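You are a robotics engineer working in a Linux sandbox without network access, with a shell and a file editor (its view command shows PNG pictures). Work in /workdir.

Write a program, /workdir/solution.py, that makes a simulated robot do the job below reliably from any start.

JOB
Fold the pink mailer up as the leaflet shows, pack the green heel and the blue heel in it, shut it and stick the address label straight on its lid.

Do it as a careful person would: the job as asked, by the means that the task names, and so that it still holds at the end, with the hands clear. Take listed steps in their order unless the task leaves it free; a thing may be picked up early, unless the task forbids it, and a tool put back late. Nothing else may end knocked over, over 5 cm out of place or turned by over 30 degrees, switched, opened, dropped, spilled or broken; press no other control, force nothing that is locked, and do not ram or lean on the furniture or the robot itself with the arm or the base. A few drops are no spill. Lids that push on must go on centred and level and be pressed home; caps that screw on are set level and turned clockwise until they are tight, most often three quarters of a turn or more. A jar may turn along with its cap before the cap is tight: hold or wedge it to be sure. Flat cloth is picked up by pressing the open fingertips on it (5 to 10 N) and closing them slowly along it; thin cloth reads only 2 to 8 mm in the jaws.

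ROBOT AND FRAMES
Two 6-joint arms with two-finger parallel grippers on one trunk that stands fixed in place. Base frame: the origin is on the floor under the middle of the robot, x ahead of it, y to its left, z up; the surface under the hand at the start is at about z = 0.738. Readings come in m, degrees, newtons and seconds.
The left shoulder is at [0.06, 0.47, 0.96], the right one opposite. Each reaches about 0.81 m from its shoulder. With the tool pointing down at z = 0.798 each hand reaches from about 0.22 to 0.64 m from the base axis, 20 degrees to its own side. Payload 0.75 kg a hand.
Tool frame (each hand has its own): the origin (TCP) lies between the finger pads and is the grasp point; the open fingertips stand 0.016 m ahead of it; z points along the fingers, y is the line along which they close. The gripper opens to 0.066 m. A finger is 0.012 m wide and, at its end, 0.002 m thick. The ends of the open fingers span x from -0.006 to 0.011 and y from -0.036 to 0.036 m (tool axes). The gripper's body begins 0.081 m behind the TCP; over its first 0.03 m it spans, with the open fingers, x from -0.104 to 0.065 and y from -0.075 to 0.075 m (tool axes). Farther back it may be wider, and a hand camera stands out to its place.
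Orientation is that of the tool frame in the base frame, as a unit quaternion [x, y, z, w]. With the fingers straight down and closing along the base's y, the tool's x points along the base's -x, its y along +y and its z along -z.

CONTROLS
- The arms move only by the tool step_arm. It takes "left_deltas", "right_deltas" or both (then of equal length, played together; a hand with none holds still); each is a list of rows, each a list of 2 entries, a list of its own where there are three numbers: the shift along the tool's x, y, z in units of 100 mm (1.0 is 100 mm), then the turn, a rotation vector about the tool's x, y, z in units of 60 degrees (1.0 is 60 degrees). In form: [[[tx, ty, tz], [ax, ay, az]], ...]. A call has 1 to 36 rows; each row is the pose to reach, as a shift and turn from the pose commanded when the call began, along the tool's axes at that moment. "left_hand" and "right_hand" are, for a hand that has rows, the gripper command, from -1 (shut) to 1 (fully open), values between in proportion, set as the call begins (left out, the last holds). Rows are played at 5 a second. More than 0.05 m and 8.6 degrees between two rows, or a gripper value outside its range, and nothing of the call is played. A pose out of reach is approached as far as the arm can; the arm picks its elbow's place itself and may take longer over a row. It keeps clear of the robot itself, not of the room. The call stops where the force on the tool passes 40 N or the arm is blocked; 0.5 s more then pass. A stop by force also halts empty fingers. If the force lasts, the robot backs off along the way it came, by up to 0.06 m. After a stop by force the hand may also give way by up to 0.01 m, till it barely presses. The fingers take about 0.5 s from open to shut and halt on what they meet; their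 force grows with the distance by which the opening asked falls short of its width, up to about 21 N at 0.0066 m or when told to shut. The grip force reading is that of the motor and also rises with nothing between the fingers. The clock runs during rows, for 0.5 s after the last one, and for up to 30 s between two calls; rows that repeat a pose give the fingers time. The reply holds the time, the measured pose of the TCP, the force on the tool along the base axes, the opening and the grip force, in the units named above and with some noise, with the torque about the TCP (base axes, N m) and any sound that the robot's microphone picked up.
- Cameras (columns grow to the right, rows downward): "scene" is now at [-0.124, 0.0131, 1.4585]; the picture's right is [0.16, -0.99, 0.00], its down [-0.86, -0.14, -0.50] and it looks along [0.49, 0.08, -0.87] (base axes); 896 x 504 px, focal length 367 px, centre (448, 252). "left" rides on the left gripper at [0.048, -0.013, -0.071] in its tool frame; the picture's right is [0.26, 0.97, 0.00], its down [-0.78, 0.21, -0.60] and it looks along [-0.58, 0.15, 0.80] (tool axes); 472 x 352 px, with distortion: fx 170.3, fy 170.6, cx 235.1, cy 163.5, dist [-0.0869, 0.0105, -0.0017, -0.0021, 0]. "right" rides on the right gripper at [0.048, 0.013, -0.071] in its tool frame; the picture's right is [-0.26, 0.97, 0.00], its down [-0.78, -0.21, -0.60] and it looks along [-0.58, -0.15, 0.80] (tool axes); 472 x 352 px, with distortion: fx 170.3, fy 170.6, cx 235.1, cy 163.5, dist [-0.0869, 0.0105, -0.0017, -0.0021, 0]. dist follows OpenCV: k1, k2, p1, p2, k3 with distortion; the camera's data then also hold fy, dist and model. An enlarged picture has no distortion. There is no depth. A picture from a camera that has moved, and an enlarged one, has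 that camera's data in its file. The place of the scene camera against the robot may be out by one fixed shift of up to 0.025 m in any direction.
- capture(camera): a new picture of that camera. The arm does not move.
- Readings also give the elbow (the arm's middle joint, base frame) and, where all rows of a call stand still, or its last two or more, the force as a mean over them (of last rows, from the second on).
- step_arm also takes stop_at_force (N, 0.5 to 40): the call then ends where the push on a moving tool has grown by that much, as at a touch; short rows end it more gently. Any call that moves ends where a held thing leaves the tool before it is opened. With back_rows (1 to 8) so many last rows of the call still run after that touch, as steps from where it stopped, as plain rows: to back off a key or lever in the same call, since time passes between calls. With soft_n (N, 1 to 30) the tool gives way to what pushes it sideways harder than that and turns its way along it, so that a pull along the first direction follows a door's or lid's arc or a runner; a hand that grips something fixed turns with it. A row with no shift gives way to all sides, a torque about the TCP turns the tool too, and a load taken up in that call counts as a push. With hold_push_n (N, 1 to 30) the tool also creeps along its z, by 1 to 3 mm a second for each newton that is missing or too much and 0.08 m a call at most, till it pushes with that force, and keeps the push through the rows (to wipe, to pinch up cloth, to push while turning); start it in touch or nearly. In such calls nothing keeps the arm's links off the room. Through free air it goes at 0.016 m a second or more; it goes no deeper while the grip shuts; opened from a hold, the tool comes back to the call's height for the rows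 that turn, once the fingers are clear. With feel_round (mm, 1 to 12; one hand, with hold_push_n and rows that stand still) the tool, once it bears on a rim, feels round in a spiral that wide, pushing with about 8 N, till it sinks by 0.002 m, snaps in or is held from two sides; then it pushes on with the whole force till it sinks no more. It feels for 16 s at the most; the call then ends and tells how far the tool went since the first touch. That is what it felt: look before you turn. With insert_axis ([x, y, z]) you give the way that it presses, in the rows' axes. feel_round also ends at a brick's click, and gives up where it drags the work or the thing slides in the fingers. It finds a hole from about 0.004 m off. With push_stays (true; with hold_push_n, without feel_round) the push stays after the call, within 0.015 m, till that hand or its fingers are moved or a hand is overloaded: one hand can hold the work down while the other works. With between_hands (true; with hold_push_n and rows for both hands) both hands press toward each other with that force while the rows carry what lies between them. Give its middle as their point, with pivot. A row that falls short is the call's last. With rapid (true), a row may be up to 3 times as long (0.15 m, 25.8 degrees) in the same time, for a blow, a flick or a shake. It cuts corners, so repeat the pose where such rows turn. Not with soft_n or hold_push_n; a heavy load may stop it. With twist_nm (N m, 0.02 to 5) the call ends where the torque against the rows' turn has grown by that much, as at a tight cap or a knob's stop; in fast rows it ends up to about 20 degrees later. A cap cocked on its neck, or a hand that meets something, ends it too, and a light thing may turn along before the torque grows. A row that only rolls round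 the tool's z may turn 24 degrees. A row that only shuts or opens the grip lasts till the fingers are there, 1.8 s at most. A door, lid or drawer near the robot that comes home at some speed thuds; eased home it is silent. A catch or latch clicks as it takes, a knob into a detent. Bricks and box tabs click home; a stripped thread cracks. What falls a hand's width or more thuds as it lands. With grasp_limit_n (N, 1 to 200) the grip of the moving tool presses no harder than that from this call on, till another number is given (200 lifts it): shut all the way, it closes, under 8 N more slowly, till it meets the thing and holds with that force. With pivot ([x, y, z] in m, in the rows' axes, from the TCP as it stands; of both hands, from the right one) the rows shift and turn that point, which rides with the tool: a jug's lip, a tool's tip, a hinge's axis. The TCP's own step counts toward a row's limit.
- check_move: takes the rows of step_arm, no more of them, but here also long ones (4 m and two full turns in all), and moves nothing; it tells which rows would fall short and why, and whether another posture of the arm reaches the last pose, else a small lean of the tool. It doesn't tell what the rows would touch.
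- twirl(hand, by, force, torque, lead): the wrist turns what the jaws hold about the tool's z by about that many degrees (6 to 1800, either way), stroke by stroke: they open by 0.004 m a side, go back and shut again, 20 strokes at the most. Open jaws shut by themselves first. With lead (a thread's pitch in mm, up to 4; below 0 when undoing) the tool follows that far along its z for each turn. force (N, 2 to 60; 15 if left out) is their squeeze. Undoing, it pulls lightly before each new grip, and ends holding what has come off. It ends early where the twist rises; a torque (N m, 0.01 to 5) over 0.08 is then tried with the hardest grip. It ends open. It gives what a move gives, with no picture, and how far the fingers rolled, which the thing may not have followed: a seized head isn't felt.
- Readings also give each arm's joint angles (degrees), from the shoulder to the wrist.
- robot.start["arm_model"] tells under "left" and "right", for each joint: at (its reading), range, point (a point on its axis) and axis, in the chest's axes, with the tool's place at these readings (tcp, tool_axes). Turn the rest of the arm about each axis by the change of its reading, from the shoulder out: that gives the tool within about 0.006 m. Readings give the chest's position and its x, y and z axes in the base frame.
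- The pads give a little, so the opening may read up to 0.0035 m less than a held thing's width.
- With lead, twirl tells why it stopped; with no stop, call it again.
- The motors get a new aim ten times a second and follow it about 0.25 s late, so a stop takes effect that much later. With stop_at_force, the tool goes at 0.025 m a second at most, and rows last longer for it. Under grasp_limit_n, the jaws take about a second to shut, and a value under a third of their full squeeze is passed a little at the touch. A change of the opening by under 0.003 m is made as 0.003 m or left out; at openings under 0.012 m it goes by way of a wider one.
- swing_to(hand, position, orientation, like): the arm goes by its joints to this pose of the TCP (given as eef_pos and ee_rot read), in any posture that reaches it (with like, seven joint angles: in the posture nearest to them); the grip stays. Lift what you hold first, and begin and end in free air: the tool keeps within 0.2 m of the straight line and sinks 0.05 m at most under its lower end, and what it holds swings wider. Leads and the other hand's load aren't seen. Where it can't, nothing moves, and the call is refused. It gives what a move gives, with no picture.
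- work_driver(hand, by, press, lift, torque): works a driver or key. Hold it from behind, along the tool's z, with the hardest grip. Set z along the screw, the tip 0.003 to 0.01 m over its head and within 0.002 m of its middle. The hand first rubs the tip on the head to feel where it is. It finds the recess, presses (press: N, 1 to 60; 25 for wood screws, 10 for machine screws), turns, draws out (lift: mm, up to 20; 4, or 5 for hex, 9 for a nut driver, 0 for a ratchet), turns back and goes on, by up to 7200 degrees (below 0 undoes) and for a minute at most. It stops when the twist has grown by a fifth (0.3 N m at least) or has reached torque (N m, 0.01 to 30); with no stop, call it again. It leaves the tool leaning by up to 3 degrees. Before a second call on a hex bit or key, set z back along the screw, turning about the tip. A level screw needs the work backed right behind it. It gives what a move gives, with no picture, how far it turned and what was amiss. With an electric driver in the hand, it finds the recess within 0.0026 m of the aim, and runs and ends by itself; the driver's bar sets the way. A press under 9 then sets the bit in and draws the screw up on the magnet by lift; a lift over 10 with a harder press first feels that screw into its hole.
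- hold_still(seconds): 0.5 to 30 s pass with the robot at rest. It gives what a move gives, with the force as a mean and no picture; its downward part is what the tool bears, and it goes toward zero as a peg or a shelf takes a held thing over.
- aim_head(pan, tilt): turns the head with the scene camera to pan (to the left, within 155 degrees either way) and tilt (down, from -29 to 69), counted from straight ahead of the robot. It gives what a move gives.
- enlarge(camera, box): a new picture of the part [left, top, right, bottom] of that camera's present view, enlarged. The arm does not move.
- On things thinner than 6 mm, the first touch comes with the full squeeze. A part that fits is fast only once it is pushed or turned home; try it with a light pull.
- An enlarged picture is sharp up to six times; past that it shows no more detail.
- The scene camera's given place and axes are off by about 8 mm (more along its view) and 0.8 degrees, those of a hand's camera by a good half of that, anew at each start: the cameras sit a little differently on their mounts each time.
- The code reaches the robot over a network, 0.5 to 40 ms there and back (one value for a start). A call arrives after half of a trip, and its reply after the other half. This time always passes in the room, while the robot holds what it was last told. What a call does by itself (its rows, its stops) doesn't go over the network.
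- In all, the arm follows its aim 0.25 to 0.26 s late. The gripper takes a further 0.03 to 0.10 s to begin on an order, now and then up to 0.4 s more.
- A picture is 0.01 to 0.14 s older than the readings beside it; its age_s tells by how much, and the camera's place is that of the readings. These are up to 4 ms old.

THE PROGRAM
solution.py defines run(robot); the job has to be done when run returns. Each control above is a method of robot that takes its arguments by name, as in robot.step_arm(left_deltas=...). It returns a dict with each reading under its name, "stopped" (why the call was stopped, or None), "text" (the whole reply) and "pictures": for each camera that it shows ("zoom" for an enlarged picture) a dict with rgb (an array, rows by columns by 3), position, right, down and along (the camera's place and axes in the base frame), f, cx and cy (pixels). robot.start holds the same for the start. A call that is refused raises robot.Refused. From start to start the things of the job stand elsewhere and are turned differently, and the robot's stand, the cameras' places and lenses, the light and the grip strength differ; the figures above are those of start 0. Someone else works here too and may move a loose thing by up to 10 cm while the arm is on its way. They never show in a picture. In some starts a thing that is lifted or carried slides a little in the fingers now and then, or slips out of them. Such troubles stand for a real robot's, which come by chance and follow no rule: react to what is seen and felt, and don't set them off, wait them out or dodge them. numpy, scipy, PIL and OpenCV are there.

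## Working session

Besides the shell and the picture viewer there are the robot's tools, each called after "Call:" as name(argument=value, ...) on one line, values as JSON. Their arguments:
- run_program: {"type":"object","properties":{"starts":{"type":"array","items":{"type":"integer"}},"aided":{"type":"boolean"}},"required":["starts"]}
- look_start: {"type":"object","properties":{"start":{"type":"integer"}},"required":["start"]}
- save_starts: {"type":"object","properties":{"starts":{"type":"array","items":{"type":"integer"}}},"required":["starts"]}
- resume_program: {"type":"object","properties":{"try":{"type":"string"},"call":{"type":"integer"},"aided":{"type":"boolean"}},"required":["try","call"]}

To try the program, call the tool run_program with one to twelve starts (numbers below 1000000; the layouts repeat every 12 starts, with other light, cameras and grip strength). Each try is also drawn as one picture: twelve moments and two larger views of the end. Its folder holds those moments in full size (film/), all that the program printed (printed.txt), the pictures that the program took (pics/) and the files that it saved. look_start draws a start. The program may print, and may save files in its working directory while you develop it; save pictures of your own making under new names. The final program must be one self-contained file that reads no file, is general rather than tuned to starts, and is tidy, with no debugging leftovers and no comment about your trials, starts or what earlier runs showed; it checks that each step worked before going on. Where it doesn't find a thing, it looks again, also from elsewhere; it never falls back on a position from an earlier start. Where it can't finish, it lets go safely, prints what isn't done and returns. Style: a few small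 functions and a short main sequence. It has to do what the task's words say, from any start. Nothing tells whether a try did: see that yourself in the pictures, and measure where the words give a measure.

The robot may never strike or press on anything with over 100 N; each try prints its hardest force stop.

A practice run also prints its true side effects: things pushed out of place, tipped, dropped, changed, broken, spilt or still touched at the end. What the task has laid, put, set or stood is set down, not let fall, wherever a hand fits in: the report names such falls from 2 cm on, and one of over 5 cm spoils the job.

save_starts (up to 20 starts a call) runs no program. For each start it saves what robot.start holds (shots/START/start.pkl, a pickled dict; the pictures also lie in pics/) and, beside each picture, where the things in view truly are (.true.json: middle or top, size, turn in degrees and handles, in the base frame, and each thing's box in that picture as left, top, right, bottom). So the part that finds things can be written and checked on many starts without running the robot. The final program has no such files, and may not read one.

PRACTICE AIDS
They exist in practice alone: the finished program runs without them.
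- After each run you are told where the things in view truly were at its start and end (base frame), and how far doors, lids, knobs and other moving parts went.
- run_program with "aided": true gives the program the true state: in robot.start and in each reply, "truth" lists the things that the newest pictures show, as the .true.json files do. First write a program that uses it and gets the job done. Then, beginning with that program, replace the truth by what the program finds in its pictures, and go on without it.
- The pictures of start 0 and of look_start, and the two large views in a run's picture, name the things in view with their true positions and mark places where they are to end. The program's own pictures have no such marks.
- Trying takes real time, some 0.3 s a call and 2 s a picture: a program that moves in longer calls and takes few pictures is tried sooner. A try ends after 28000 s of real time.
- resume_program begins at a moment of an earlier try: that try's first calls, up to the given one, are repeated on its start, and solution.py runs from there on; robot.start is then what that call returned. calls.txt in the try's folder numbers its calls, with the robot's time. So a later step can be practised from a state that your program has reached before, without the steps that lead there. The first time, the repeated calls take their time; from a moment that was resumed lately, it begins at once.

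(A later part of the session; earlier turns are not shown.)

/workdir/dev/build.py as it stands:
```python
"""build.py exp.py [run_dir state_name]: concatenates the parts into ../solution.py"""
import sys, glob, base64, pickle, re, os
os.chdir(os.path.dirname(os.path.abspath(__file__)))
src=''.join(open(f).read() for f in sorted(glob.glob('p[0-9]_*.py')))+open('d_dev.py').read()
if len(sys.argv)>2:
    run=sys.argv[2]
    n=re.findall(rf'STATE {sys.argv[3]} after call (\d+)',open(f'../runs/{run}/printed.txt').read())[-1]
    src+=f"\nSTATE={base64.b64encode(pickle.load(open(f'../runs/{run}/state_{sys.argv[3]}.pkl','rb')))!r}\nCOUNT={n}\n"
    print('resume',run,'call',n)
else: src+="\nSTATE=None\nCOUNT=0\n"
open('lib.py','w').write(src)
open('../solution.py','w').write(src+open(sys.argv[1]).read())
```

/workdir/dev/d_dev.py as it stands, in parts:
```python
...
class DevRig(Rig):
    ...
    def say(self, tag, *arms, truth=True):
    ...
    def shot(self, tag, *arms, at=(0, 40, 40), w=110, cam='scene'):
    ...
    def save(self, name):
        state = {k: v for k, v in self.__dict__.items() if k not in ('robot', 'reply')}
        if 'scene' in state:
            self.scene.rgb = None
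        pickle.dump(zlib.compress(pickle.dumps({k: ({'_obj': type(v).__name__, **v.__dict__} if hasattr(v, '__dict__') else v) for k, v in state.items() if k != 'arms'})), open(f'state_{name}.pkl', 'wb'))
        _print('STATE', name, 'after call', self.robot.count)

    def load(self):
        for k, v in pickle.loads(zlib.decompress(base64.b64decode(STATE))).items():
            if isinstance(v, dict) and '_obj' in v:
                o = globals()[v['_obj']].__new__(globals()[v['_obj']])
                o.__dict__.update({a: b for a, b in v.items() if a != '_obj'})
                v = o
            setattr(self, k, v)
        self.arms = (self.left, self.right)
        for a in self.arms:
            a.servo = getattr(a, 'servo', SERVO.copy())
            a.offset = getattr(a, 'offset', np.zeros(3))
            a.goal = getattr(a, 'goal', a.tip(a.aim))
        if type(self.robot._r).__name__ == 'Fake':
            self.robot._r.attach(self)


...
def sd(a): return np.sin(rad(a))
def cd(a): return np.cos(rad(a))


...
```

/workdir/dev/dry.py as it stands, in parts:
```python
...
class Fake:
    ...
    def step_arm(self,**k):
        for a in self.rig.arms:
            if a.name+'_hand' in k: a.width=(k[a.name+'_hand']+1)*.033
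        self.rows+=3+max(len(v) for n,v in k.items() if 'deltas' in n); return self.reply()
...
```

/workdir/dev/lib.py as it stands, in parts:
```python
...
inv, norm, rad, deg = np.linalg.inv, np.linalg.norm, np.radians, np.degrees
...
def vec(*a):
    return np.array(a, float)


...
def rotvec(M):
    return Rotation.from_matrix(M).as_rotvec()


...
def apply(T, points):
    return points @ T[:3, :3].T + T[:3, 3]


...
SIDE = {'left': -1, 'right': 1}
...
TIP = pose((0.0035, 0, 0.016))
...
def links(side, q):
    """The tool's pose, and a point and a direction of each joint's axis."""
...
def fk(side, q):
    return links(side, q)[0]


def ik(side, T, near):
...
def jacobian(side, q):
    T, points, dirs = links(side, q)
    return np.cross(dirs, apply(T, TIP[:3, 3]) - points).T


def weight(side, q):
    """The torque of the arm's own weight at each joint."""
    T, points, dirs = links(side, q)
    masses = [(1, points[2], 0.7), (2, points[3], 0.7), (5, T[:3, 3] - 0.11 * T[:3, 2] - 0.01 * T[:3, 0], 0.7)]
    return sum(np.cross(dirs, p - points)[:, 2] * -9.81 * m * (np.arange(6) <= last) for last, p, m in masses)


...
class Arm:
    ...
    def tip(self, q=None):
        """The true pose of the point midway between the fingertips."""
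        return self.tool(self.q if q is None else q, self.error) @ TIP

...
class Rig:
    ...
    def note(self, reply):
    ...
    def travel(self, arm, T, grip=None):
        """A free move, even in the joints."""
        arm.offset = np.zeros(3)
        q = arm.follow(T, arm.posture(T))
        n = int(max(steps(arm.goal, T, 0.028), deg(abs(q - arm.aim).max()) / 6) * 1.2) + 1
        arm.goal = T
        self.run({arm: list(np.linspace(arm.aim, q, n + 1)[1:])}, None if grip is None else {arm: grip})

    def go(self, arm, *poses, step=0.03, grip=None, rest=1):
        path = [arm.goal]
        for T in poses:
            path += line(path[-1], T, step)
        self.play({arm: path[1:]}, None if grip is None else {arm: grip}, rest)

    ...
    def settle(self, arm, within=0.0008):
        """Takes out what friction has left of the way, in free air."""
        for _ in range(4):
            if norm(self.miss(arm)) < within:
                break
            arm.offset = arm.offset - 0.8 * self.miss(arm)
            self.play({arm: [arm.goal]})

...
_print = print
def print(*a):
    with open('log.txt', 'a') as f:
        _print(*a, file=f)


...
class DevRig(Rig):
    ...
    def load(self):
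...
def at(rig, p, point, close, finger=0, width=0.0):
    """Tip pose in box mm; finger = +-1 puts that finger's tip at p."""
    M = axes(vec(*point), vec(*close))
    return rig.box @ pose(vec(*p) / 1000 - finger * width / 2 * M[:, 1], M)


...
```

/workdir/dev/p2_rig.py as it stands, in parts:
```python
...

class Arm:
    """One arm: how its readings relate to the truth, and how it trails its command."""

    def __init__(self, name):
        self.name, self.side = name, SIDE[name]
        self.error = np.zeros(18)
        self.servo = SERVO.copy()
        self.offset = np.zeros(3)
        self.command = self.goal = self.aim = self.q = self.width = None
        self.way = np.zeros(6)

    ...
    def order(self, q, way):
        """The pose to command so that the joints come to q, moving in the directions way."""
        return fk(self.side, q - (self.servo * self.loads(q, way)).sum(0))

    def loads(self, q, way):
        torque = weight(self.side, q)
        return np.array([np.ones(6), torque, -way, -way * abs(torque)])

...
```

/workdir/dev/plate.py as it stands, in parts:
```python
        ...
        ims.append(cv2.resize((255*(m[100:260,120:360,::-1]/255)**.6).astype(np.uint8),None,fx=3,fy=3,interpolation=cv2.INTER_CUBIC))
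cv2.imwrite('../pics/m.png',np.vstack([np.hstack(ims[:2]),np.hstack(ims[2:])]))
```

```bash
cd /workdir/dev && cat kfit.py; cat > kfit2.py <<'EOF'
import pickle,glob,numpy as np
from lib import *
import builtins; print=builtins.print
np.set_printoptions(precision=2,suppress=True)
rows=[];rhs=[]
for f in sorted(glob.glob('../runs/*/log.pkl')):
    for e in pickle.load(open(f,'rb')):
        for n,v in e.items():
            if len(v)<6: continue
            q,aim,way,cmd,off,F=v; s=SIDE[n]
            qc=ik(s,cmd,q)
            T,pts,dirs=links(s,q)
            J=np.vstack([np.cross(dirs,T[:3,3]-pts).T,dirs.T])
            if abs(q[4])<.3 or abs(q-qc).max()>.15: continue
            A=inv(J.T)[:3]
            rows.append(np.hstack([A*(q-qc),A*weight(s,q),A[:,1:2]])); rhs.append(F)
A=np.vstack(rows);b=np.concatenate(rhs)
A,i=np.unique(A.round(7),axis=0,return_index=True); b=b[i]
fit=least_squares(lambda x:A@x-b,np.zeros(A.shape[1]),loss='soft_l1')
print(len(b),fit.x,np.median(abs(fit.fun)),np.std(fit.fun),np.std(b))
EOF
python3 kfit2.py; python3 - <<'EOF'
import pickle
s=pickle.load(open('/workdir/shots/3/start.pkl','rb'))
print([k for k in s]); print(s['text'][:1500])
EOF
```

```text
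from lib import *
from lib import _print
np.set_printoptions(precision=2)
import glob
D=pickle.load(open(sorted(glob.glob('../runs/*/k.pkl'))[-1],'rb'))
E=[];Tq=[];G=[]
for q,qc,F,Mo,w in D:
    T,P,Dd=links(-1,q); Tq.append(np.cross(Dd,T[:3,3]-P)@F+Dd@Mo); E.append(q-qc); G.append(weight(-1,q))
E,Tq,G=map(np.array,(E,Tq,G))
for j in range(6):
    X=np.column_stack([Tq[:,j],G[:,j],np.ones(len(E))])[:,:1 if j in(0,5) else 2]; c=np.linalg.lstsq(X,deg(E[:,j]),rcond=None)[0]
    _print(' ',j,'deg/Nm',c,'tq sd',Tq[:,j].std().round(2),'res',(deg(E[:,j])-X@c).std().round(2))
180 [  28.77   57.41   55.62  -17.04  -38.33   -0.23 -187.5    -0.07   -0.1     0.81   -0.25   -0.39   -0.53] 1.0919732161374383 2.8989294446845326 4.754487516358611
['stopped', 'text', 'clock', 'left_eef_pos', 'left_ee_rot', 'left_ft_force', 'left_moment', 'left_width', 'left_grip_force', 'left_joint angles', 'left_elbow', 'right_eef_pos', 'right_ee_rot', 'right_ft_force', 'right_moment', 'right_width', 'right_grip_force', 'right_joint angles', 'right_elbow', 'chest position', 'chest axes', 'head pan, tilt', 'pictures', 'arm_model']
clock: 0.0
left_eef_pos: [0.3377, 0.247, 1.073]
left_ee_rot: [0.001, 1.0, 0.004, -0.004]
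left_ft_force: [-0.1, 0.7, 0.3]
left_moment: [-0.02, 0.01, 0.0]
left_width: 0.066
left_grip_force: 0.0
left_joint angles: [38.8, -0.2, 0.0, 87.7, -0.1, 93.1, 38.7]
left_elbow: [0.1063, 0.433, 1.26]
right_eef_pos: [0.3519, -0.0408, 1.0173]
right_ee_rot: [0.0, 1.0, -0.007, -0.004]
right_ft_force: [-0.1, 0.1, 0.5]
right_moment: [0.0, 0.0, -0.01]
right_width: 0.066
right_grip_force: 0.1
right_joint angles: [55.8, 36.6, 0.0, 43.4, 0.0, 100.9, 55.7]
right_elbow: [0.1869, -0.2831, 1.1649]
chest position: [-0.0001, 0.0, 0.9599]
chest axes: [[1.0, -0.0003, 0.0], [0.0003, 1.0, 0.0], [0.0, 0.0, 1.0]]
head pan, tilt: [19.0, 58.9]
```

```bash
cd /workdir/dev && python3 kfit.py; cat e4.py; cat > e7.py <<'EOF'

@guarded
def run(rig, L, R):
    D = []
    rng = np.random.default_rng(0)
    for A, p, pt in ((R, (270, 20), (-0.3, 0, -1)), (L, (-190, 130), (0.3, 0.1, -1))):
        P = lambda z: at(rig, (*p, z), pt, (-1, 0, 0))
        rig.travel(A, P(100), grip=0); rig.go(A, P(6)); rig.settle(A); rig.go(A, P(-6), step=0.003)
        q0, qc0 = A.q.copy(), ik(A.side, A.command, A.q)
        for k in range(14):
            dq = rad(rng.uniform(-1, 1, 6) * (1.0, 0.5, 0.5, 2.5, 1.5, 2.5))
            C = fk(A.side, qc0 + dq); Dd = inv(A.command) @ C; A.command = C
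            r = rig.note(rig.robot.step_arm(**{A.name + '_deltas': [[(Dd[:3, 3] * 10).tolist(), (rotvec(Dd[:3, :3]) * 3 / np.pi).tolist()]] * 4}))
            if k == 0: print([x for x in r], r['text'])
            D.append((A.side, A.q.copy(), qc0 + dq, A.force, vec(*r[A.name + '_moment'])))
            if r['stopped']: print('stop'); break
        rig.go(A, P(100))
    pickle.dump(D, open('k.pkl', 'wb'))
EOF
python3 build.py e7.py 005_start3 cal
```

```text
  0 deg/Nm [-0.61] tq sd 0.25 res 0.73
  1 deg/Nm [ 3.27 -1.42] tq sd 0.82 res 11.5
  2 deg/Nm [ 0.18 -0.59] tq sd 1.35 res 1.04
  3 deg/Nm [53.71 22.5 ] tq sd 0.14 res 47.3
  4 deg/Nm [-5.25 32.94] tq sd 0.59 res 15.64
  5 deg/Nm [230.55] tq sd 0.03 res 91.09

def run(robot):
    rig = DevRig(Counted(robot, COUNT)); rig.load()
    a = rig.left; data = []
    zt = rig.box[2, 3]
    for p, z in [((0.30, 0.31), (0.6, -0.3, -1)), ((0.50, 0.36), (0, 0, -1)), ((0.46, 0.30), (0.5, 0.4, -1))]:
        M = axes(vec(*z), vec(0, 1, 0))
        T = lambda dz, dx=0, dy=0: pose((p[0] + dx, p[1] + dy, zt + dz), M)
        rig.go(a, T(0.06), T(0.008), grip=0)
        for d in [(0.002, 0, 0), (-.001, 0, 0), (-.003, 0, 0), (-.003, .005, 0), (-.003, -.005, 0), (-.003, 0, .006), (-.003, 0, -.006), (-.003, 0, 0), (-.004, 0, 0), (-.003, 0, 0), (-.001, 0, 0), (0.001, 0, 0), (0.003, 0, 0)]:
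            rig.go(a, T(*d), step=0.004, rest=3)
            r = rig.reply
            data.append((a.q.copy(), ik(a.side, a.command, a.q), vec(*r['left_mean force']), vec(*r['left_moment']), a.way.copy()))
            print(vec(*d) * 1000, (a.tip()[:3, 3] - T(0)[:3, 3]) * 1000, data[-1][2], data[-1][3], deg(data[-1][0] - data[-1][1]))
        rig.go(a, T(0.06))
    pickle.dump(data, open('k.pkl', 'wb'))
resume 005_start3 call 42
```

Call:
resume_program(try="005_start3", call=42)

```text
start 3: the program ran to its end; ended at 77 s after 5 calls; force stops 1, the hardest at 48 N; side effects: none; picture: runs/015_start3/film.png
truly, at the start (base frame, m): pink mailer middle [0.337, 0.037, 0.745], turned -104.0 degrees; green heel middle [0.36, 0.385, 0.753], turned -7.0 degrees; pink mailer inside top [0.341, 0.036, 0.747], turned -104.0 degrees; blue heel middle [0.531, 0.244, 0.753], turned 15.0 degrees; address label middle [0.428, -0.192, 0.819], turned -121.0 degrees; pink mailer right outer wall middle [0.308, -0.078, 0.745], turned to -0.0 degrees (shut 90.0, open 0.0); pink mailer right back ear middle [0.391, -0.089, 0.745], turned to 0.0 degrees (shut 90.0, open 0.0); pink mailer right wall top middle [0.3, -0.111, 0.745], turned to 0.0 degrees (shut 90.0, open 0.0); pink mailer back wall middle [0.419, 0.016, 0.745], turned to -0.0 degrees (shut 90.0, open 0.0); pink mailer right inner wall middle [0.292, -0.143, 0.745], turned to 0.0 degrees (shut 90.0, open 0.0); pink mailer right front ear middle [0.23, -0.048, 0.745], turned to -0.0 degrees (shut 90.0, open 0.0); pink mailer right lid wing middle [0.476, -0.101, 0.745], turned to 0.0 degrees (shut 90.0, open 0.0); pink mailer front wall middle [0.256, 0.058, 0.745], turned to 0.0 degrees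 (shut 90.0, open 0.0); pink mailer lid middle [0.5, -0.004, 0.745], turned to -0.0 degrees (shut 90.0, open 0.0); label feeder middle [0.469, -0.217, 0.781], turned -121.0 degrees; pink mailer left back ear middle [0.445, 0.122, 0.745], turned to 0.0 degrees (shut 90.0, open 0.0)
truly, at the end (base frame, m): pink mailer middle [0.337, 0.037, 0.745], turned -104.0 degrees; green heel middle [0.36, 0.385, 0.753], turned -7.0 degrees; pink mailer inside top [0.341, 0.036, 0.747], turned -104.0 degrees; blue heel middle [0.531, 0.244, 0.753], turned 15.0 degrees; address label middle [0.428, -0.192, 0.819], turned -121.0 degrees; pink mailer right inner wall middle [0.292, -0.143, 0.745], turned to 0.0 degrees (shut 90.0, open 0.0); pink mailer right wall top middle [0.3, -0.111, 0.745], turned to 0.0 degrees (shut 90.0, open 0.0); pink mailer right outer wall middle [0.308, -0.078, 0.745], turned to -0.0 degrees (shut 90.0, open 0.0); medium bare heel middle [0.266, -0.399, 0.753], turned 70.0 degrees; pink mailer right back ear middle [0.391, -0.089, 0.745], turned to 0.0 degrees (shut 90.0, open 0.0); label feeder middle [0.469, -0.217, 0.781], turned -121.0 degrees; large bare heel middle [0.371, -0.399, 0.755], turned -75.0 degrees; pink mailer right front ear middle [0.23, -0.048, 0.745], turned to -0.0 degrees (shut 90.0, open 0.0); pink mailer right lid wing middle [0.476, -0.101, 0.745], turned to 0.0 degrees (shut 90.0, open 0.0); small bare heel middle [0.476, -0.399, 0.752], turned -120.0 degrees; long divider middle [0.381, -0.474, 0.761], turned 0.0 degrees
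truly, parts that move: pink mailer right outer wall turns from 90 (shut) to 0 (open) degrees: -0 at the start, -0 to -0 on the way, -0 at the end; pink mailer right back ear turns from 90 (shut) to 0 (open) degrees: 0 at the start, 0 to 0 on the way, 0 at the end; pink mailer right wall top turns from 90 (shut) to 0 (open) degrees: 0 at the start, 0 to 0 on the way, 0 at the end; pink mailer back wall turns from 90 (shut) to 0 (open) degrees: -0 at the start, -0 to -0 on the way, -0 at the end; pink mailer right inner wall turns from 90 (shut) to 0 (open) degrees: 0 at the start, 0 to 0 on the way, 0 at the end; pink mailer right front ear turns from 90 (shut) to 0 (open) degrees: -0 at the start, -0 to -0 on the way, -0 at the end; pink mailer right lid wing turns from 90 (shut) to 0 (open) degrees: 0 at the start, 0 to 0 on the way, 0 at the end; pink mailer front wall turns from 90 (shut) to 0 (open) degrees: 0 at the start, 0 to 0 on the way, 0 at the end
```

```bash
cd /workdir/dev && cat > kfit.py <<'EOF'
from lib import *
from lib import _print
np.set_printoptions(precision=2)
import glob
D=pickle.load(open(sorted(glob.glob('../runs/*/k.pkl'))[-1],'rb'))
for side in (1,-1):
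  E=[];Tq=[];G=[];Q=[]
  for s,q,qc,F,Mo in D:
    if s!=side: continue
    T,P,Dd=links(s,q); Tq.append(np.cross(Dd,T[:3,3]-P)@F+Dd@Mo); E.append(q-qc); G.append(weight(s,q)); Q.append(q)
  E,Tq,G=map(np.array,(E,Tq,G))
  for j in range(6):
    X=np.column_stack([Tq[:,j],np.ones(len(E))]); c=np.linalg.lstsq(X,deg(E[:,j]),rcond=None)[0]
    _print(' ',j,'deg/Nm',c,'kp',round(57.3/c[0]),'tq sd',Tq[:,j].std().round(2),'res',(deg(E[:,j])-X@c).std().round(2),'G',G[0,j].round(2),'q sd',deg(np.std(Q,0))[j].round(2))
EOF
python3 kfit.py; cut -c1-900 ../runs/015*/log.txt | head -16
```

```text
   ! stops so far: 1, the hardest at 48 N
   ! stopped in row 6 (right hand): the force on the tool passed its limit at 48 N (the readings are from after the stop); the commanded pose is now the me
FAILED stopped in row 6 (right hand): the force on the tool passed its limit at 48 N (the readings are from after the stop); the commanded pose is now the measured one
failed | l at [-342.6 -125.7  256.7] miss [-0.1 -0.2 -0. ] F [0.7 2.1 2.5] w66.0 | r at [267.5  19.7   2.2] miss [-2.5 -0.3  8.2] F [ 0.6 -0.5  0.1] w0.0 | Traceback (most recent call last):
  File "/workdir/dev/kfit.py", line 9, in <module>
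    if s!=side: continue
       ^^^^^^^
ValueError: The truth value of an array with more than one element is ambiguous. Use a.any() or a.all()
```

```bash
cd /workdir/dev && sed -i 's/P(-6), step=0.003/P(-0.5), step=0.003/; s/(1.0, 0.5, 0.5, 2.5, 1.5, 2.5)/(0.7, 0.3, 0.3, 1.5, 0.8, 2.5)/; s/range(14)/range(18)/; s/(-0.3, 0, -1)/(-0.1, 0, -1)/' e7.py && python3 build.py e7.py 005_start3 cal
```

```text
resume 005_start3 call 42
```

Call:
resume_program(try="005_start3", call=42)

```text
start 3: the program ran to its end; ended at 139 s after 49 calls; force stops 0; side effects: none; picture: runs/016_start3/film.png
truly, at the start (base frame, m): pink mailer middle [0.337, 0.037, 0.745], turned -104.0 degrees; green heel middle [0.36, 0.385, 0.753], turned -7.0 degrees; pink mailer inside top [0.341, 0.036, 0.747], turned -104.0 degrees; blue heel middle [0.531, 0.244, 0.753], turned 15.0 degrees; address label middle [0.428, -0.192, 0.819], turned -121.0 degrees; pink mailer right outer wall middle [0.308, -0.078, 0.745], turned to -0.0 degrees (shut 90.0, open 0.0); pink mailer right back ear middle [0.391, -0.089, 0.745], turned to 0.0 degrees (shut 90.0, open 0.0); pink mailer right wall top middle [0.3, -0.111, 0.745], turned to 0.0 degrees (shut 90.0, open 0.0); pink mailer back wall middle [0.419, 0.016, 0.745], turned to -0.0 degrees (shut 90.0, open 0.0); pink mailer right inner wall middle [0.292, -0.143, 0.745], turned to 0.0 degrees (shut 90.0, open 0.0); pink mailer right front ear middle [0.23, -0.048, 0.745], turned to -0.0 degrees (shut 90.0, open 0.0); pink mailer right lid wing middle [0.476, -0.101, 0.745], turned to 0.0 degrees (shut 90.0, open 0.0); pink mailer front wall middle [0.256, 0.058, 0.745], turned to 0.0 degrees (shut 90.0,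 open 0.0); pink mailer lid middle [0.5, -0.004, 0.745], turned to -0.0 degrees (shut 90.0, open 0.0); label feeder middle [0.469, -0.217, 0.781], turned -121.0 degrees; pink mailer left back ear middle [0.445, 0.122, 0.745], turned to 0.0 degrees (shut 90.0, open 0.0)
truly, at the end (base frame, m): pink mailer middle [0.337, 0.037, 0.745], turned -104.0 degrees; green heel middle [0.36, 0.385, 0.753], turned -7.0 degrees; pink mailer inside top [0.341, 0.036, 0.747], turned -104.0 degrees; blue heel middle [0.531, 0.244, 0.753], turned 15.0 degrees; address label middle [0.428, -0.192, 0.819], turned -121.0 degrees; pink mailer right inner wall middle [0.292, -0.143, 0.745], turned to 0.0 degrees (shut 90.0, open 0.0); pink mailer left back ear middle [0.445, 0.122, 0.745], turned to 0.0 degrees (shut 90.0, open 0.0); pink mailer left lid wing middle [0.524, 0.092, 0.745], turned to 0.0 degrees (shut 90.0, open 0.0); pink mailer right wall top middle [0.3, -0.111, 0.745], turned to 0.0 degrees (shut 90.0, open 0.0); pink mailer left inner wall middle [0.383, 0.217, 0.745], turned to 0.0 degrees (shut 90.0, open 0.0); pink mailer left wall top middle [0.375, 0.185, 0.745], turned to 0.0 degrees (shut 90.0, open 0.0); pink mailer left outer wall middle [0.367, 0.152, 0.745], turned to -0.0 degrees (shut 90.0, open 0.0); pink mailer right outer wall middle [0.308, -0.078, 0.745], turned to -0.0 degrees (shut 90.0, open 0.0); label feeder middle [0.469, -0.217, 0.781], turned -121.0 degrees; medium bare heel middle [0.266, -0.399, 0.753], turned 70.0 degrees; pink mailer right back ear middle [0.391, -0.089, 0.745], turned to 0.0 degrees (shut 90.0, open 0.0)
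truly, parts that move: pink mailer right outer wall turns from 90 (shut) to 0 (open) degrees: -0 at the start, -0 to -0 on the way, -0 at the end; pink mailer right back ear turns from 90 (shut) to 0 (open) degrees: 0 at the start, 0 to 0 on the way, 0 at the end; pink mailer right wall top turns from 90 (shut) to 0 (open) degrees: 0 at the start, 0 to 0 on the way, 0 at the end; pink mailer back wall turns from 90 (shut) to 0 (open) degrees: -0 at the start, -0 to -0 on the way, -0 at the end; pink mailer right inner wall turns from 90 (shut) to 0 (open) degrees: 0 at the start, 0 to 0 on the way, 0 at the end; pink mailer right front ear turns from 90 (shut) to 0 (open) degrees: -0 at the start, -0 to -0 on the way, -0 at the end; pink mailer right lid wing turns from 90 (shut) to 0 (open) degrees: 0 at the start, 0 to 0 on the way, 0 at the end; pink mailer front wall turns from 90 (shut) to 0 (open) degrees: 0 at the start, 0 to 0 on the way, 0 at the end
```

```bash
cd /workdir/dev && python3 kfit.py; cut -c1-500 ../runs/016*/log.txt | head -16
```

```text
  0 deg/Nm [ 0.3  -0.02] kp 194 tq sd 1.18 res 0.13 G 0.0 q sd 0.16
  1 deg/Nm [ 0.04 -0.21] kp 1379 tq sd 1.18 res 0.17 G 5.53 q sd 0.03
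  2 deg/Nm [0.13 0.15] kp 446 tq sd 1.07 res 0.13 G 2.15 q sd 0.09
  3 deg/Nm [ 1.2  -0.01] kp 48 tq sd 0.36 res 0.32 G 0.01 q sd 0.62
  4 deg/Nm [0.44 0.18] kp 129 tq sd 0.51 res 0.2 G 0.09 q sd 0.19
  5 deg/Nm [1.79 0.06] kp 32 tq sd 0.07 res 0.41 G 0.01 q sd 1.54
  0 deg/Nm [ 0.28 -0.03] kp 206 tq sd 0.8 res 0.15 G 0.0 q sd 0.28
  1 deg/Nm [0.02 0.45] kp 2997 tq sd 1.92 res 0.17 G 8.86 q sd 0.12
  2 deg/Nm [0.09 0.41] kp 644 tq sd 1.74 res 0.2 G 3.52 q sd 0.17
  3 deg/Nm [ 1.12 -0.08] kp 51 tq sd 0.33 res 0.21 G -0.13 q sd 0.72
  4 deg/Nm [ 0.23 -0.08] kp 250 tq sd 0.71 res 0.24 G 0.1 q sd 0.35
  5 deg/Nm [1.87 0.04] kp 31 tq sd 0.04 res 0.27 G 0.02 q sd 1.21
['stopped', 'text', 'clock', 'left_eef_pos', 'left_ee_rot', 'left_ft_force', 'left_mean force', 'left_moment', 'left_width', 'left_grip_force', 'left_joint angles', 'left_elbow', 'right_eef_pos', 'right_ee_rot', 'right_ft_force', 'right_mean force', 'right_moment', 'right_width', 'right_grip_force', 'right_joint angles', 'right_elbow', "right joints allow a turn about the tool's z of", 'chest position', 'chest axes', 'head pan, tilt', 'pictures'] clock: 81.1
left_eef_pos: [0.3028, 0.4001, 1.0159]
left_ee_rot: [0.002, 1.0, 0.0, -0.003]
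left_ft_force: [4.5, -1.9, 1.3]
left_mean force: [4.57, -1.7, 1.19]
left_moment: [-0.08, -0.07, 0.01]
left_width: 0.066
left_grip_force: 0.0
left_joint angles: [15.9, -19.2, 0.0, 118.3, 0.1, 81.2, 15.7]
left_elbow: [0.0191, 0.482, 1.2631]
right_eef_pos: [0.2918, -0.2302, 0.76]
right_ee_rot: [0.161, 0.985, 0.055, 0.008]
right_ft_force: [-0.5, 0.0, 3.4]
right_mean force: [-1.11, -0.07, 4.78]
right_moment: [-0.02, 0.03, 0.01]
right_width: 0.0
```

```bash
cd /workdir/dev && cat > kfit3.py <<'EOF'
from lib import *
from lib import _print
np.set_printoptions(precision=2)
import glob
D=pickle.load(open(sorted(glob.glob('../runs/*/k.pkl'))[-1],'rb'))
for side in (1,-1):
  A=[];b=[]
  for s,q,qc,F,Mo in D:
    if s!=side: continue
    T,P,Dd=links(s,q); tq=np.cross(Dd,T[:3,3]-P)@F+Dd@Mo
    J=np.vstack([np.cross(Dd,T[:3,3]-P).T*1000,Dd.T*57.3])
    A.append(np.hstack([J*tq,J])*np.pi/180); b.append(J@(q-qc))
  A=np.array(A);b=np.array(b); W=np.array([1,1,1,1,1,1.])
  c=np.linalg.lstsq((A*W[:,None]).reshape(-1,12),(b*W).ravel(),rcond=None)[0]
  r=b-A@c
  _print(c,r.std(0),b.std(0))
  if side==1: _print(np.hstack([b,r]))
EOF
python3 kfit3.py
```

```text
[ 0.32  0.03  0.11  0.7   0.66  4.61 -0.02 -0.24  0.12  0.02  0.13 -0.05] [0.85 0.89 1.12 0.21 0.23 0.15] [2.37 2.47 1.33 0.41 0.3  0.43]
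[[-1.06 -0.65  0.51  0.02  0.23  0.09 -0.71 -0.67 -0.81 -0.03  0.23  0.01]
 [ 3.58 -1.11  2.73  0.05 -0.48 -0.01  0.09  0.82  0.75 -0.04 -0.14  0.06]
 [ 2.79 -0.12  0.79  0.22 -0.21 -0.16 -1.31 -2.   -2.26 -0.37  0.5  -0.16]
 [-3.3   0.68  0.82 -0.06  0.19  0.58 -0.12  0.73 -0.41  0.15 -0.22  0.15]
 [ 4.21 -0.63  2.24  0.03 -0.39  0.09 -0.41  1.22  0.17 -0.16  0.16  0.1 ]
 [ 0.28 -3.62  0.64 -0.35  0.24 -0.74  0.04 -0.03 -0.76 -0.03 -0.16 -0.  ]
 [ 1.9   2.32  3.95  0.62 -0.06 -0.54  1.66  1.36  1.54  0.39 -0.13  0.29]
 [-0.37 -3.66  0.7  -0.64  0.22  0.37  0.14 -0.42 -0.65 -0.22 -0.12  0.03]
 [ 0.02  5.33  3.58  0.96 -0.26 -0.71 -0.18  0.01  0.47  0.21  0.09 -0.21]
 [-2.1  -2.04  0.18 -0.56  0.43  0.43 -1.25 -0.34 -1.6  -0.31  0.12  0.2 ]
 [-3.09 -2.51 -0.19 -0.56  0.53 -0.17 -0.84 -0.97 -1.56 -0.25  0.02 -0.17]
 [-1.96  3.26  3.12  0.62 -0.11  0.21  0.51  0.07  0.85  0.37 -0.25  0.22]
 [ 0.61  1.35  3.4   0.22 -0.45  0.13  1.38  1.09  1.64  0.19 -0.52 -0.02]
 [ 3.53 -1.84  2.06  0.11 -0.25 -0.86  0.41 -0.77 -0.42 -0.1  -0.06 -0.02]
 [ 0.15 -1.49  2.48 -0.24  0.09  0.23 -0.63  0.25  0.1  -0.09 -0.01 -0.02]
 [ 4.66 -3.26  2.73  0.15 -0.43 -0.66  0.73 -0.94  0.89  0.03 -0.06 -0.29]
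 [ 0.86  2.4   3.96  0.23 -0.11 -0.44  1.29  1.01  1.68  0.02 -0.16 -0.11]
 [ 1.57 -2.29  2.76  0.03  0.23 -0.24 -0.79 -0.42  0.33  0.04  0.32 -0.11]]
[ 0.24  0.03  0.02  1.33  0.49  2.06 -0.01  0.47  0.37 -0.16 -0.14  0.08] [0.94 1.4  1.52 0.14 0.28 0.38] [2.41 2.7  1.86 0.37 0.39 0.47]
```

```bash
cd /workdir/dev && cat > kfit4.py <<'EOF'
from lib import *
from lib import _print
np.set_printoptions(precision=2)
import glob
D=pickle.load(open(sorted(glob.glob('../runs/*/k.pkl'))[-1],'rb'))
import matplotlib; matplotlib.use('Agg'); import matplotlib.pyplot as plt
f,ax=plt.subplots(2,6,figsize=(16,6))
for i,side in enumerate((1,-1)):
  E=[];Tq=[]
  for s,q,qc,F,Mo in D:
    if s!=side: continue
    T,P,Dd=links(s,q); Tq.append(np.cross(Dd,T[:3,3]-P)@F+Dd@Mo); E.append(deg(q-qc))
  E,Tq=np.array(E),np.array(Tq)
  for j in range(6): ax[i,j].plot(Tq[:,j],E[:,j],'.-',lw=.3)
plt.tight_layout(); plt.savefig('../pics/m.png',dpi=80)
EOF
python3 kfit4.py
```

```text
Traceback (most recent call last):
  File "/workdir/dev/kfit4.py", line 6, in <module>
    import matplotlib; matplotlib.use('Agg'); import matplotlib.pyplot as plt
    ^^^^^^^^^^^^^^^^^
ModuleNotFoundError: No module named 'matplotlib'
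```

View /workdir/pics/m.png

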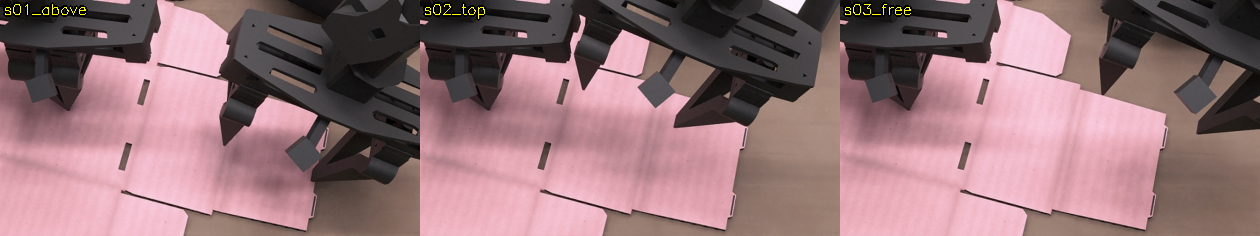

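```bash
cd /workdir/dev && cat > kfit4.py <<'EOF'
from lib import *
from lib import _print
np.set_printoptions(precision=2,floatmode='fixed',sign=' ')
import glob
D=pickle.load(open(sorted(glob.glob('../runs/*/k.pkl'))[-1],'rb'))
q0=D[0][1]
for s,q,qc,F,Mo in D[:18]:
    T,P,Dd=links(s,q); _print(deg(qc-q0),deg(q-q0),np.cross(Dd,T[:3,3]-P)@F+Dd@Mo)
EOF
python3 kfit4.py
```

```text
[ 0.07  0.17 -0.15 -0.40 -0.19  0.49] [ 0.00  0.00  0.00  0.00  0.00  0.00] [ 0.13 -1.03 -0.38  0.04  0.05 -0.01]
[ 0.02  0.45  0.15  2.35 -0.19 -4.06] [-0.38  0.01  0.04  1.67 -0.04 -3.86] [-1.77 -2.97 -1.27 -0.48 -0.11 -0.04]
[ 0.37  0.03  0.26  0.08 -0.11 -1.37] [ 0.01 -0.01  0.08  0.18 -0.18 -1.67] [-0.66 -4.53 -3.24 -0.07 -0.65 -0.04]
[-0.41  0.26 -0.16 -0.08 -0.42 -0.84] [ 0.01 -0.02  0.10  0.12 -0.20 -1.16] [ 0.97 -2.49  0.37  0.22  0.75 -0.04]
[ 0.04  0.24  0.42  2.49 -0.40 -0.82] [-0.43  0.00  0.07  1.93 -0.11 -0.87] [-2.07 -2.75 -1.57 -0.57 -0.38 -0.07]
[ 0.14  0.24 -0.10  1.71 -0.65 -2.52] [-0.27 -0.01  0.13  1.30 -0.26 -1.80] [-1.47 -3.67  0.43 -0.27  0.83  0.11]
[-0.15  0.54  0.38  0.62 -0.58 -2.46] [-0.30 -0.01  0.12  1.39 -0.21 -2.72] [ 0.10 -4.59 -1.67  0.28  0.27  0.16]
[ 0.01  0.21  0.06  2.22 -1.13 -0.96] [-0.26 -0.04  0.20  1.39 -0.42 -0.82] [-1.02 -3.53  0.35 -0.38  0.97 -0.08]
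[-0.71  0.51  0.29  0.27 -0.09 -3.78] [-0.29 -0.01  0.16  1.31 -0.31 -3.57] [ 1.70 -4.65 -3.25  0.74 -0.47  0.13]
[-0.36  0.10  0.09  1.94 -1.12 -3.81] [-0.32 -0.03  0.19  1.52 -0.39 -3.78] [-0.42 -4.46 -0.33 -0.12  0.91 -0.05]
[-0.26  0.13 -0.12  1.29 -1.02 -0.71] [-0.16 -0.03  0.17  0.93 -0.41 -0.09] [ 0.08 -3.40  0.26  0.04  1.02  0.02]
[-0.55  0.57  0.04 -0.14 -0.49  0.56] [-0.12 -0.04  0.24  0.75 -0.54 -0.00] [ 1.82 -4.13 -1.50  0.60  0.32  0.05]
[-0.21  0.58  0.12  0.82 -0.50  0.90] [-0.02 -0.05  0.18  0.41 -0.44  1.34] [ 0.31 -3.21 -0.58  0.10  0.30 -0.02]
[ 0.50  0.28  0.28  1.04 -0.65 -0.14] [-0.07 -0.06  0.23  0.69 -0.54  0.46] [-1.48 -4.69 -1.83 -0.19  0.06  0.11]
[-0.25  0.45  0.25  2.34 -1.31 -0.43] [-0.41 -0.04  0.27  1.92 -0.61 -0.39] [-0.95 -6.16 -1.13 -0.29  0.80 -0.07]
[ 0.47  0.59 -0.17  2.14  0.08  0.71] [-0.38  0.06 -0.06  1.73  0.07  0.87] [-2.05 -2.60 -0.96 -0.49 -0.26  0.01]
[-0.62  0.59  0.36  2.02 -0.72 -2.91] [-0.44  0.03  0.06  1.88 -0.15 -2.12] [ 0.51 -4.20 -1.53  0.29  0.27  0.08]
[ 0.30  0.56 -0.02  1.16 -0.78  0.58] [-0.30  0.06 -0.02  1.45 -0.09  0.02] [-1.48 -5.48 -1.46 -0.35  0.44 -0.02]
```

```bash
cd /workdir/dev && cat > kfit4.py <<'EOF'
from lib import *
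from lib import _print
np.set_printoptions(precision=2,floatmode='fixed',sign=' ')
import glob
D=pickle.load(open(sorted(glob.glob('../runs/*/k.pkl'))[-1],'rb'))
for k in (0,18):
 q0=D[k][1]; _print(deg(q0))
 for s,q,qc,F,Mo in D[k:k+12]:
    T,P,Dd=links(s,q); tip=lambda q:(fk(s,q)@TIP)[:3,3]*1000
    _print(tip(qc)-tip(q0),tip(q)-tip(q0),F,Mo)
EOF
python3 kfit4.py
```

```text
[  44.16   21.03  128.94    7.26   24.59   56.27]
[ 1.13  0.66 -0.52] [ 0.00  0.00  0.00] [-0.50  0.00  3.40] [-0.02  0.03  0.01]
[-3.86  1.30 -2.66] [-0.14  0.23  0.03] [ 3.40 -4.30  9.60] [-0.16  0.02  0.04]
[-2.97  0.18 -0.90] [-0.11  0.15 -0.11] [  3.50   0.50  12.40] [-0.04  0.21  0.06]
[ 3.28 -0.59 -0.93] [-0.10  0.07 -0.11] [-5.20 -1.40 10.10] [ 0.11  0.01  0.05]
[-4.39  1.14 -2.15] [-0.09  0.55  0.06] [ 4.80 -4.20  8.10] [-0.13 -0.03  0.06]
[-0.33  3.99 -0.70] [-0.06  0.31 -0.07] [-1.70 -7.60 14.80] [-0.04 -0.09 -0.12]
[-2.04 -2.26 -4.02] [-0.08  0.27 -0.07] [-1.60 -0.60 15.40] [-0.12  0.20 -0.14]
[ 0.45  4.44 -0.73] [-0.01  0.60 -0.06] [-1.70 -6.50 14.70] [-0.24  0.08  0.08]
[-0.24 -5.53 -3.76] [-0.08  0.12 -0.18] [-1.90  5.80 12.70] [ 0.07  0.23 -0.10]
[ 2.27  2.54 -0.24] [ 0.02  0.35 -0.08] [-2.50 -4.70 17.20] [-0.16  0.22  0.07]
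[ 3.36  3.22  0.14] [ 0.12  0.58 -0.07] [-3.80 -3.60 14.10] [-0.17  0.19  0.00]
[ 2.07 -2.97 -3.32] [ 0.15  0.47 -0.18] [-4.90  2.90 13.70] [ 0.01  0.20 -0.03]
[25.18 46.51 78.44 21.68 49.40 -4.51]
[ 7.62  6.69  3.30] [ 0.00  0.00  0.00] [-3.70 -2.60  9.70] [-0.08  0.28  0.02]
[ 1.27 -1.18  3.67] [-0.14  0.05  0.05] [  0.20   0.60  10.30] [-0.04  0.17  0.04]
[ 6.66 -1.34  5.56] [ 2.44 -0.36  0.91] [-1.50  0.90  2.10] [-0.03  0.09 -0.07]
[ 4.79 -6.52  8.32] [-0.36 -2.35  0.30] [-6.60  3.60  0.80] [-0.04 -0.10  0.06]
[ 2.50 -5.79  6.22] [-1.67 -2.33  0.22] [-6.20  3.60  2.40] [-0.03 -0.17  0.05]
[ 0.42 -8.48  6.96] [-3.13 -4.05  0.74] [-4.60  2.00  1.80] [ 0.01 -0.14  0.00]
[ 7.14 -5.20  6.26] [ 1.49 -3.33  0.62] [-3.50  2.50  1.80] [ 0.05  0.10 -0.06]
[ 11.96   0.10   8.80] [ 4.06  0.36  0.31] [-4.70  1.00  1.90] [-0.01  0.03  0.02]
[ 3.66 -4.38  6.21] [ 3.84  0.33  0.24] [ 3.20  1.10  8.60] [ 0.01  0.13 -0.02]
[ 5.59 -0.90  2.43] [ 4.09  0.40  0.19] [-0.30  1.20  4.10] [ 0.02  0.00 -0.02]
[  3.86 -11.69   8.09] [ 1.37 -8.74  1.98] [-0.90  0.20  1.10] [-0.04 -0.11 -0.01]
[ -1.45 -10.02   5.21] [-2.47 -8.09  0.57] [-0.30  1.20  1.40] [-0.03 -0.16  0.03]
```

```bash
cd /workdir/dev && python3 - <<'EOF'
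s=open('p2_rig.py').read()
s=s.replace("""

class Arm:""","""GIVE = rad([0.3, 0.14, 0.13, 1.15, 0.45, 0])


class Arm:""",1)
s=s.replace("""        self.offset = np.zeros(3)
        self.command""","""        self.offset, self.push = np.zeros(3), np.zeros(3)
        self.command""")
s=s.replace("""        return fk(self.side, q - (self.servo * self.loads(q, way)).sum(0))""","""        return fk(self.side, q - (self.servo * self.loads(q, way)).sum(0) + GIVE * (self.push @ jacobian(self.side, q)))""")
open('p2_rig.py','w').write(s)
s=open('d_dev.py').read()
s=s.replace("            a.offset = getattr(a, 'offset', np.zeros(3))\n","            a.offset = getattr(a, 'offset', np.zeros(3)); a.push = getattr(a, 'push', np.zeros(3))\n")
open('d_dev.py','w').write(s)
EOF
cat > e6.py <<'EOF'

@guarded
def run(rig, L, R):
    Bv = lambda *v: rig.box[:3, :3] @ vec(*v)
    hold = lambda z: at(rig, (30, 0, z), (0.2, 0, -1), (-1, 0, 0))
    rig.travel(L, hold(100), grip=0); rig.go(L, hold(9)); rig.settle(L)
    rig.go(L, hold(3), step=0.003); rig.say('touch', L)
    for f in (4, 8, 12):
        L.push = vec(0, 0, -f); rig.go(L, hold(3), rest=2); rig.say(f'hold{f}', L)
    e = 80
    sp = lambda x, z, e=e: at(rig, (x, 0, z), (-cd(e), 0, -sd(e)), (-1, 0, 0), -1, 0.066)
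    def tip(): return apply(inv(rig.box) @ R.tip(), vec(0, -R.width / 2, 0)) * 1000
    rig.travel(R, sp(220, 90), grip=0.066); rig.go(R, sp(218, 5)); rig.settle(R); rig.shot(f'above', R, at=(150,0,30), w=60)
    rig.go(R, sp(218, 0.3), step=0.002); rig.say(f'down {tip()}', R)
    rig.go(R, sp(214, 0.5), step=0.002); rig.say(f'in {tip()}', R)
    R.push = Bv(-4, 0, 0); rig.go(R, sp(214, 0.5), rest=2); rig.say(f'push {tip()}', R)
    rig.save('a')
    arc = lambda a, r, c=156: (c + r * cd(a), 0.5 + r * sd(a))
    for a in range(6, 80, 8):
        R.push = -4 * Bv(cd(a), 0, sd(a))
        rig.go(R, sp(*arc(a, 58)), step=0.003); rig.say(f'arc{a} {tip()}', R)
    rig.shot('top', R, at=(150,0,30), w=60)
    R.push = np.zeros(3)
    rig.go(R, sp(*arc(78, 70)), sp(230, 80)); rig.shot('free', R, at=(150,0,30), w=60)
    for k in range(2):
        rig.note(rig.robot.hold_still(seconds=5)); rig.say('wait')
    rig.save('b')
EOF
python3 build.py e6.py 005_start3 cal && python3 dry.py
```

```text
resume 005_start3 call 42
STATE a after call 54
STATE b after call 69
dry ok, s 36.0
```

Call:
resume_program(try="005_start3", call=42, aided=true)

```text
start 3: the program ran to its end; ended at 120 s after 31 calls; force stops 0; side effects: sp box is still touched; picture: runs/017_start3/film.png
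truly, at the start (base frame, m): pink mailer middle [0.337, 0.037, 0.745], turned -104.0 degrees; green heel middle [0.36, 0.385, 0.753], turned -7.0 degrees; pink mailer inside top [0.341, 0.036, 0.747], turned -104.0 degrees; blue heel middle [0.531, 0.244, 0.753], turned 15.0 degrees; address label middle [0.428, -0.192, 0.819], turned -121.0 degrees; pink mailer right outer wall middle [0.308, -0.078, 0.745], turned to -0.0 degrees (shut 90.0, open 0.0); pink mailer right back ear middle [0.391, -0.089, 0.745], turned to 0.0 degrees (shut 90.0, open 0.0); pink mailer right wall top middle [0.3, -0.111, 0.745], turned to 0.0 degrees (shut 90.0, open 0.0); pink mailer back wall middle [0.419, 0.016, 0.745], turned to -0.0 degrees (shut 90.0, open 0.0); pink mailer right inner wall middle [0.292, -0.143, 0.745], turned to 0.0 degrees (shut 90.0, open 0.0); pink mailer right front ear middle [0.23, -0.048, 0.745], turned to -0.0 degrees (shut 90.0, open 0.0); pink mailer right lid wing middle [0.476, -0.101, 0.745], turned to 0.0 degrees (shut 90.0, open 0.0); pink mailer front wall middle [0.256, 0.058, 0.745], turned to 0.0 degrees (shut 90.0, open 0.0); pink mailer lid middle [0.5, -0.004, 0.745], turned to -0.0 degrees (shut 90.0, open 0.0); label feeder middle [0.469, -0.217, 0.781], turned -121.0 degrees; pink mailer left back ear middle [0.445, 0.122, 0.745], turned to 0.0 degrees (shut 90.0, open 0.0)
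truly, at the end (base frame, m): pink mailer middle [0.338, 0.038, 0.745], turned -104.0 degrees; green heel middle [0.36, 0.385, 0.753], turned -7.0 degrees; pink mailer inside top [0.342, 0.037, 0.747], turned -104.0 degrees; address label middle [0.428, -0.192, 0.819], turned -121.0 degrees; pink mailer right inner wall middle [0.293, -0.137, 0.763], turned to 35.4 degrees (shut 90.0, open 0.0); pink mailer back wall middle [0.42, 0.017, 0.745], turned to -0.0 degrees (shut 90.0, open 0.0); pink mailer right outer wall middle [0.308, -0.078, 0.745], turned to -0.0 degrees (shut 90.0, open 0.0); pink mailer front wall middle [0.256, 0.058, 0.745], turned to 0.0 degrees (shut 90.0, open 0.0); pink mailer right wall top middle [0.3, -0.11, 0.745], turned to 0.5 degrees (shut 90.0, open 0.0); pink mailer right back ear middle [0.392, -0.088, 0.745], turned to 0.0 degrees (shut 90.0, open 0.0); pink mailer right front ear middle [0.23, -0.047, 0.745], turned to 0.0 degrees (shut 90.0, open 0.0); pink mailer left outer wall middle [0.367, 0.153, 0.745], turned to 0.0 degrees (shut 90.0, open 0.0); pink mailer left back ear middle [0.445, 0.123, 0.745], turned to 0.0 degrees (shut 90.0, open 0.0); pink mailer left front ear middle [0.284, 0.164, 0.745], turned to 0.0 degrees (shut 90.0, open 0.0); pink mailer lid middle [0.5, -0.003, 0.745], turned to 0.0 degrees (shut 90.0, open 0.0); pink mailer right lid wing middle [0.476, -0.1, 0.745], turned to 0.0 degrees (shut 90.0, open 0.0)
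truly, parts that move: pink mailer right outer wall turns from 90 (shut) to 0 (open) degrees: -0 at the start, -0 to 2.5 on the way, -0 at the end; pink mailer right back ear turns from 90 (shut) to 0 (open) degrees: 0 at the start, 0 to 0 on the way, 0 at the end; pink mailer right wall top turns from 90 (shut) to 0 (open) degrees: 0 at the start, 0 to 14.7 on the way, 0.5 at the end; pink mailer back wall turns from 90 (shut) to 0 (open) degrees: -0 at the start, -0 to -0 on the way, -0 at the end; pink mailer right inner wall turns from 90 (shut) to 0 (open) degrees: 0 at the start, 0 to 74.7 on the way, 35.4 at the end; pink mailer right front ear turns from 90 (shut) to 0 (open) degrees: -0 at the start, -0 to -0 on the way, 0 at the end; pink mailer right lid wing turns from 90 (shut) to 0 (open) degrees: 0 at the start, 0 to 0 on the way, 0 at the end; pink mailer front wall turns from 90 (shut) to 0 (open) degrees: 0 at the start, 0 to 0 on the way, 0 at the end
STATE a after call 58
STATE b after call 73
```

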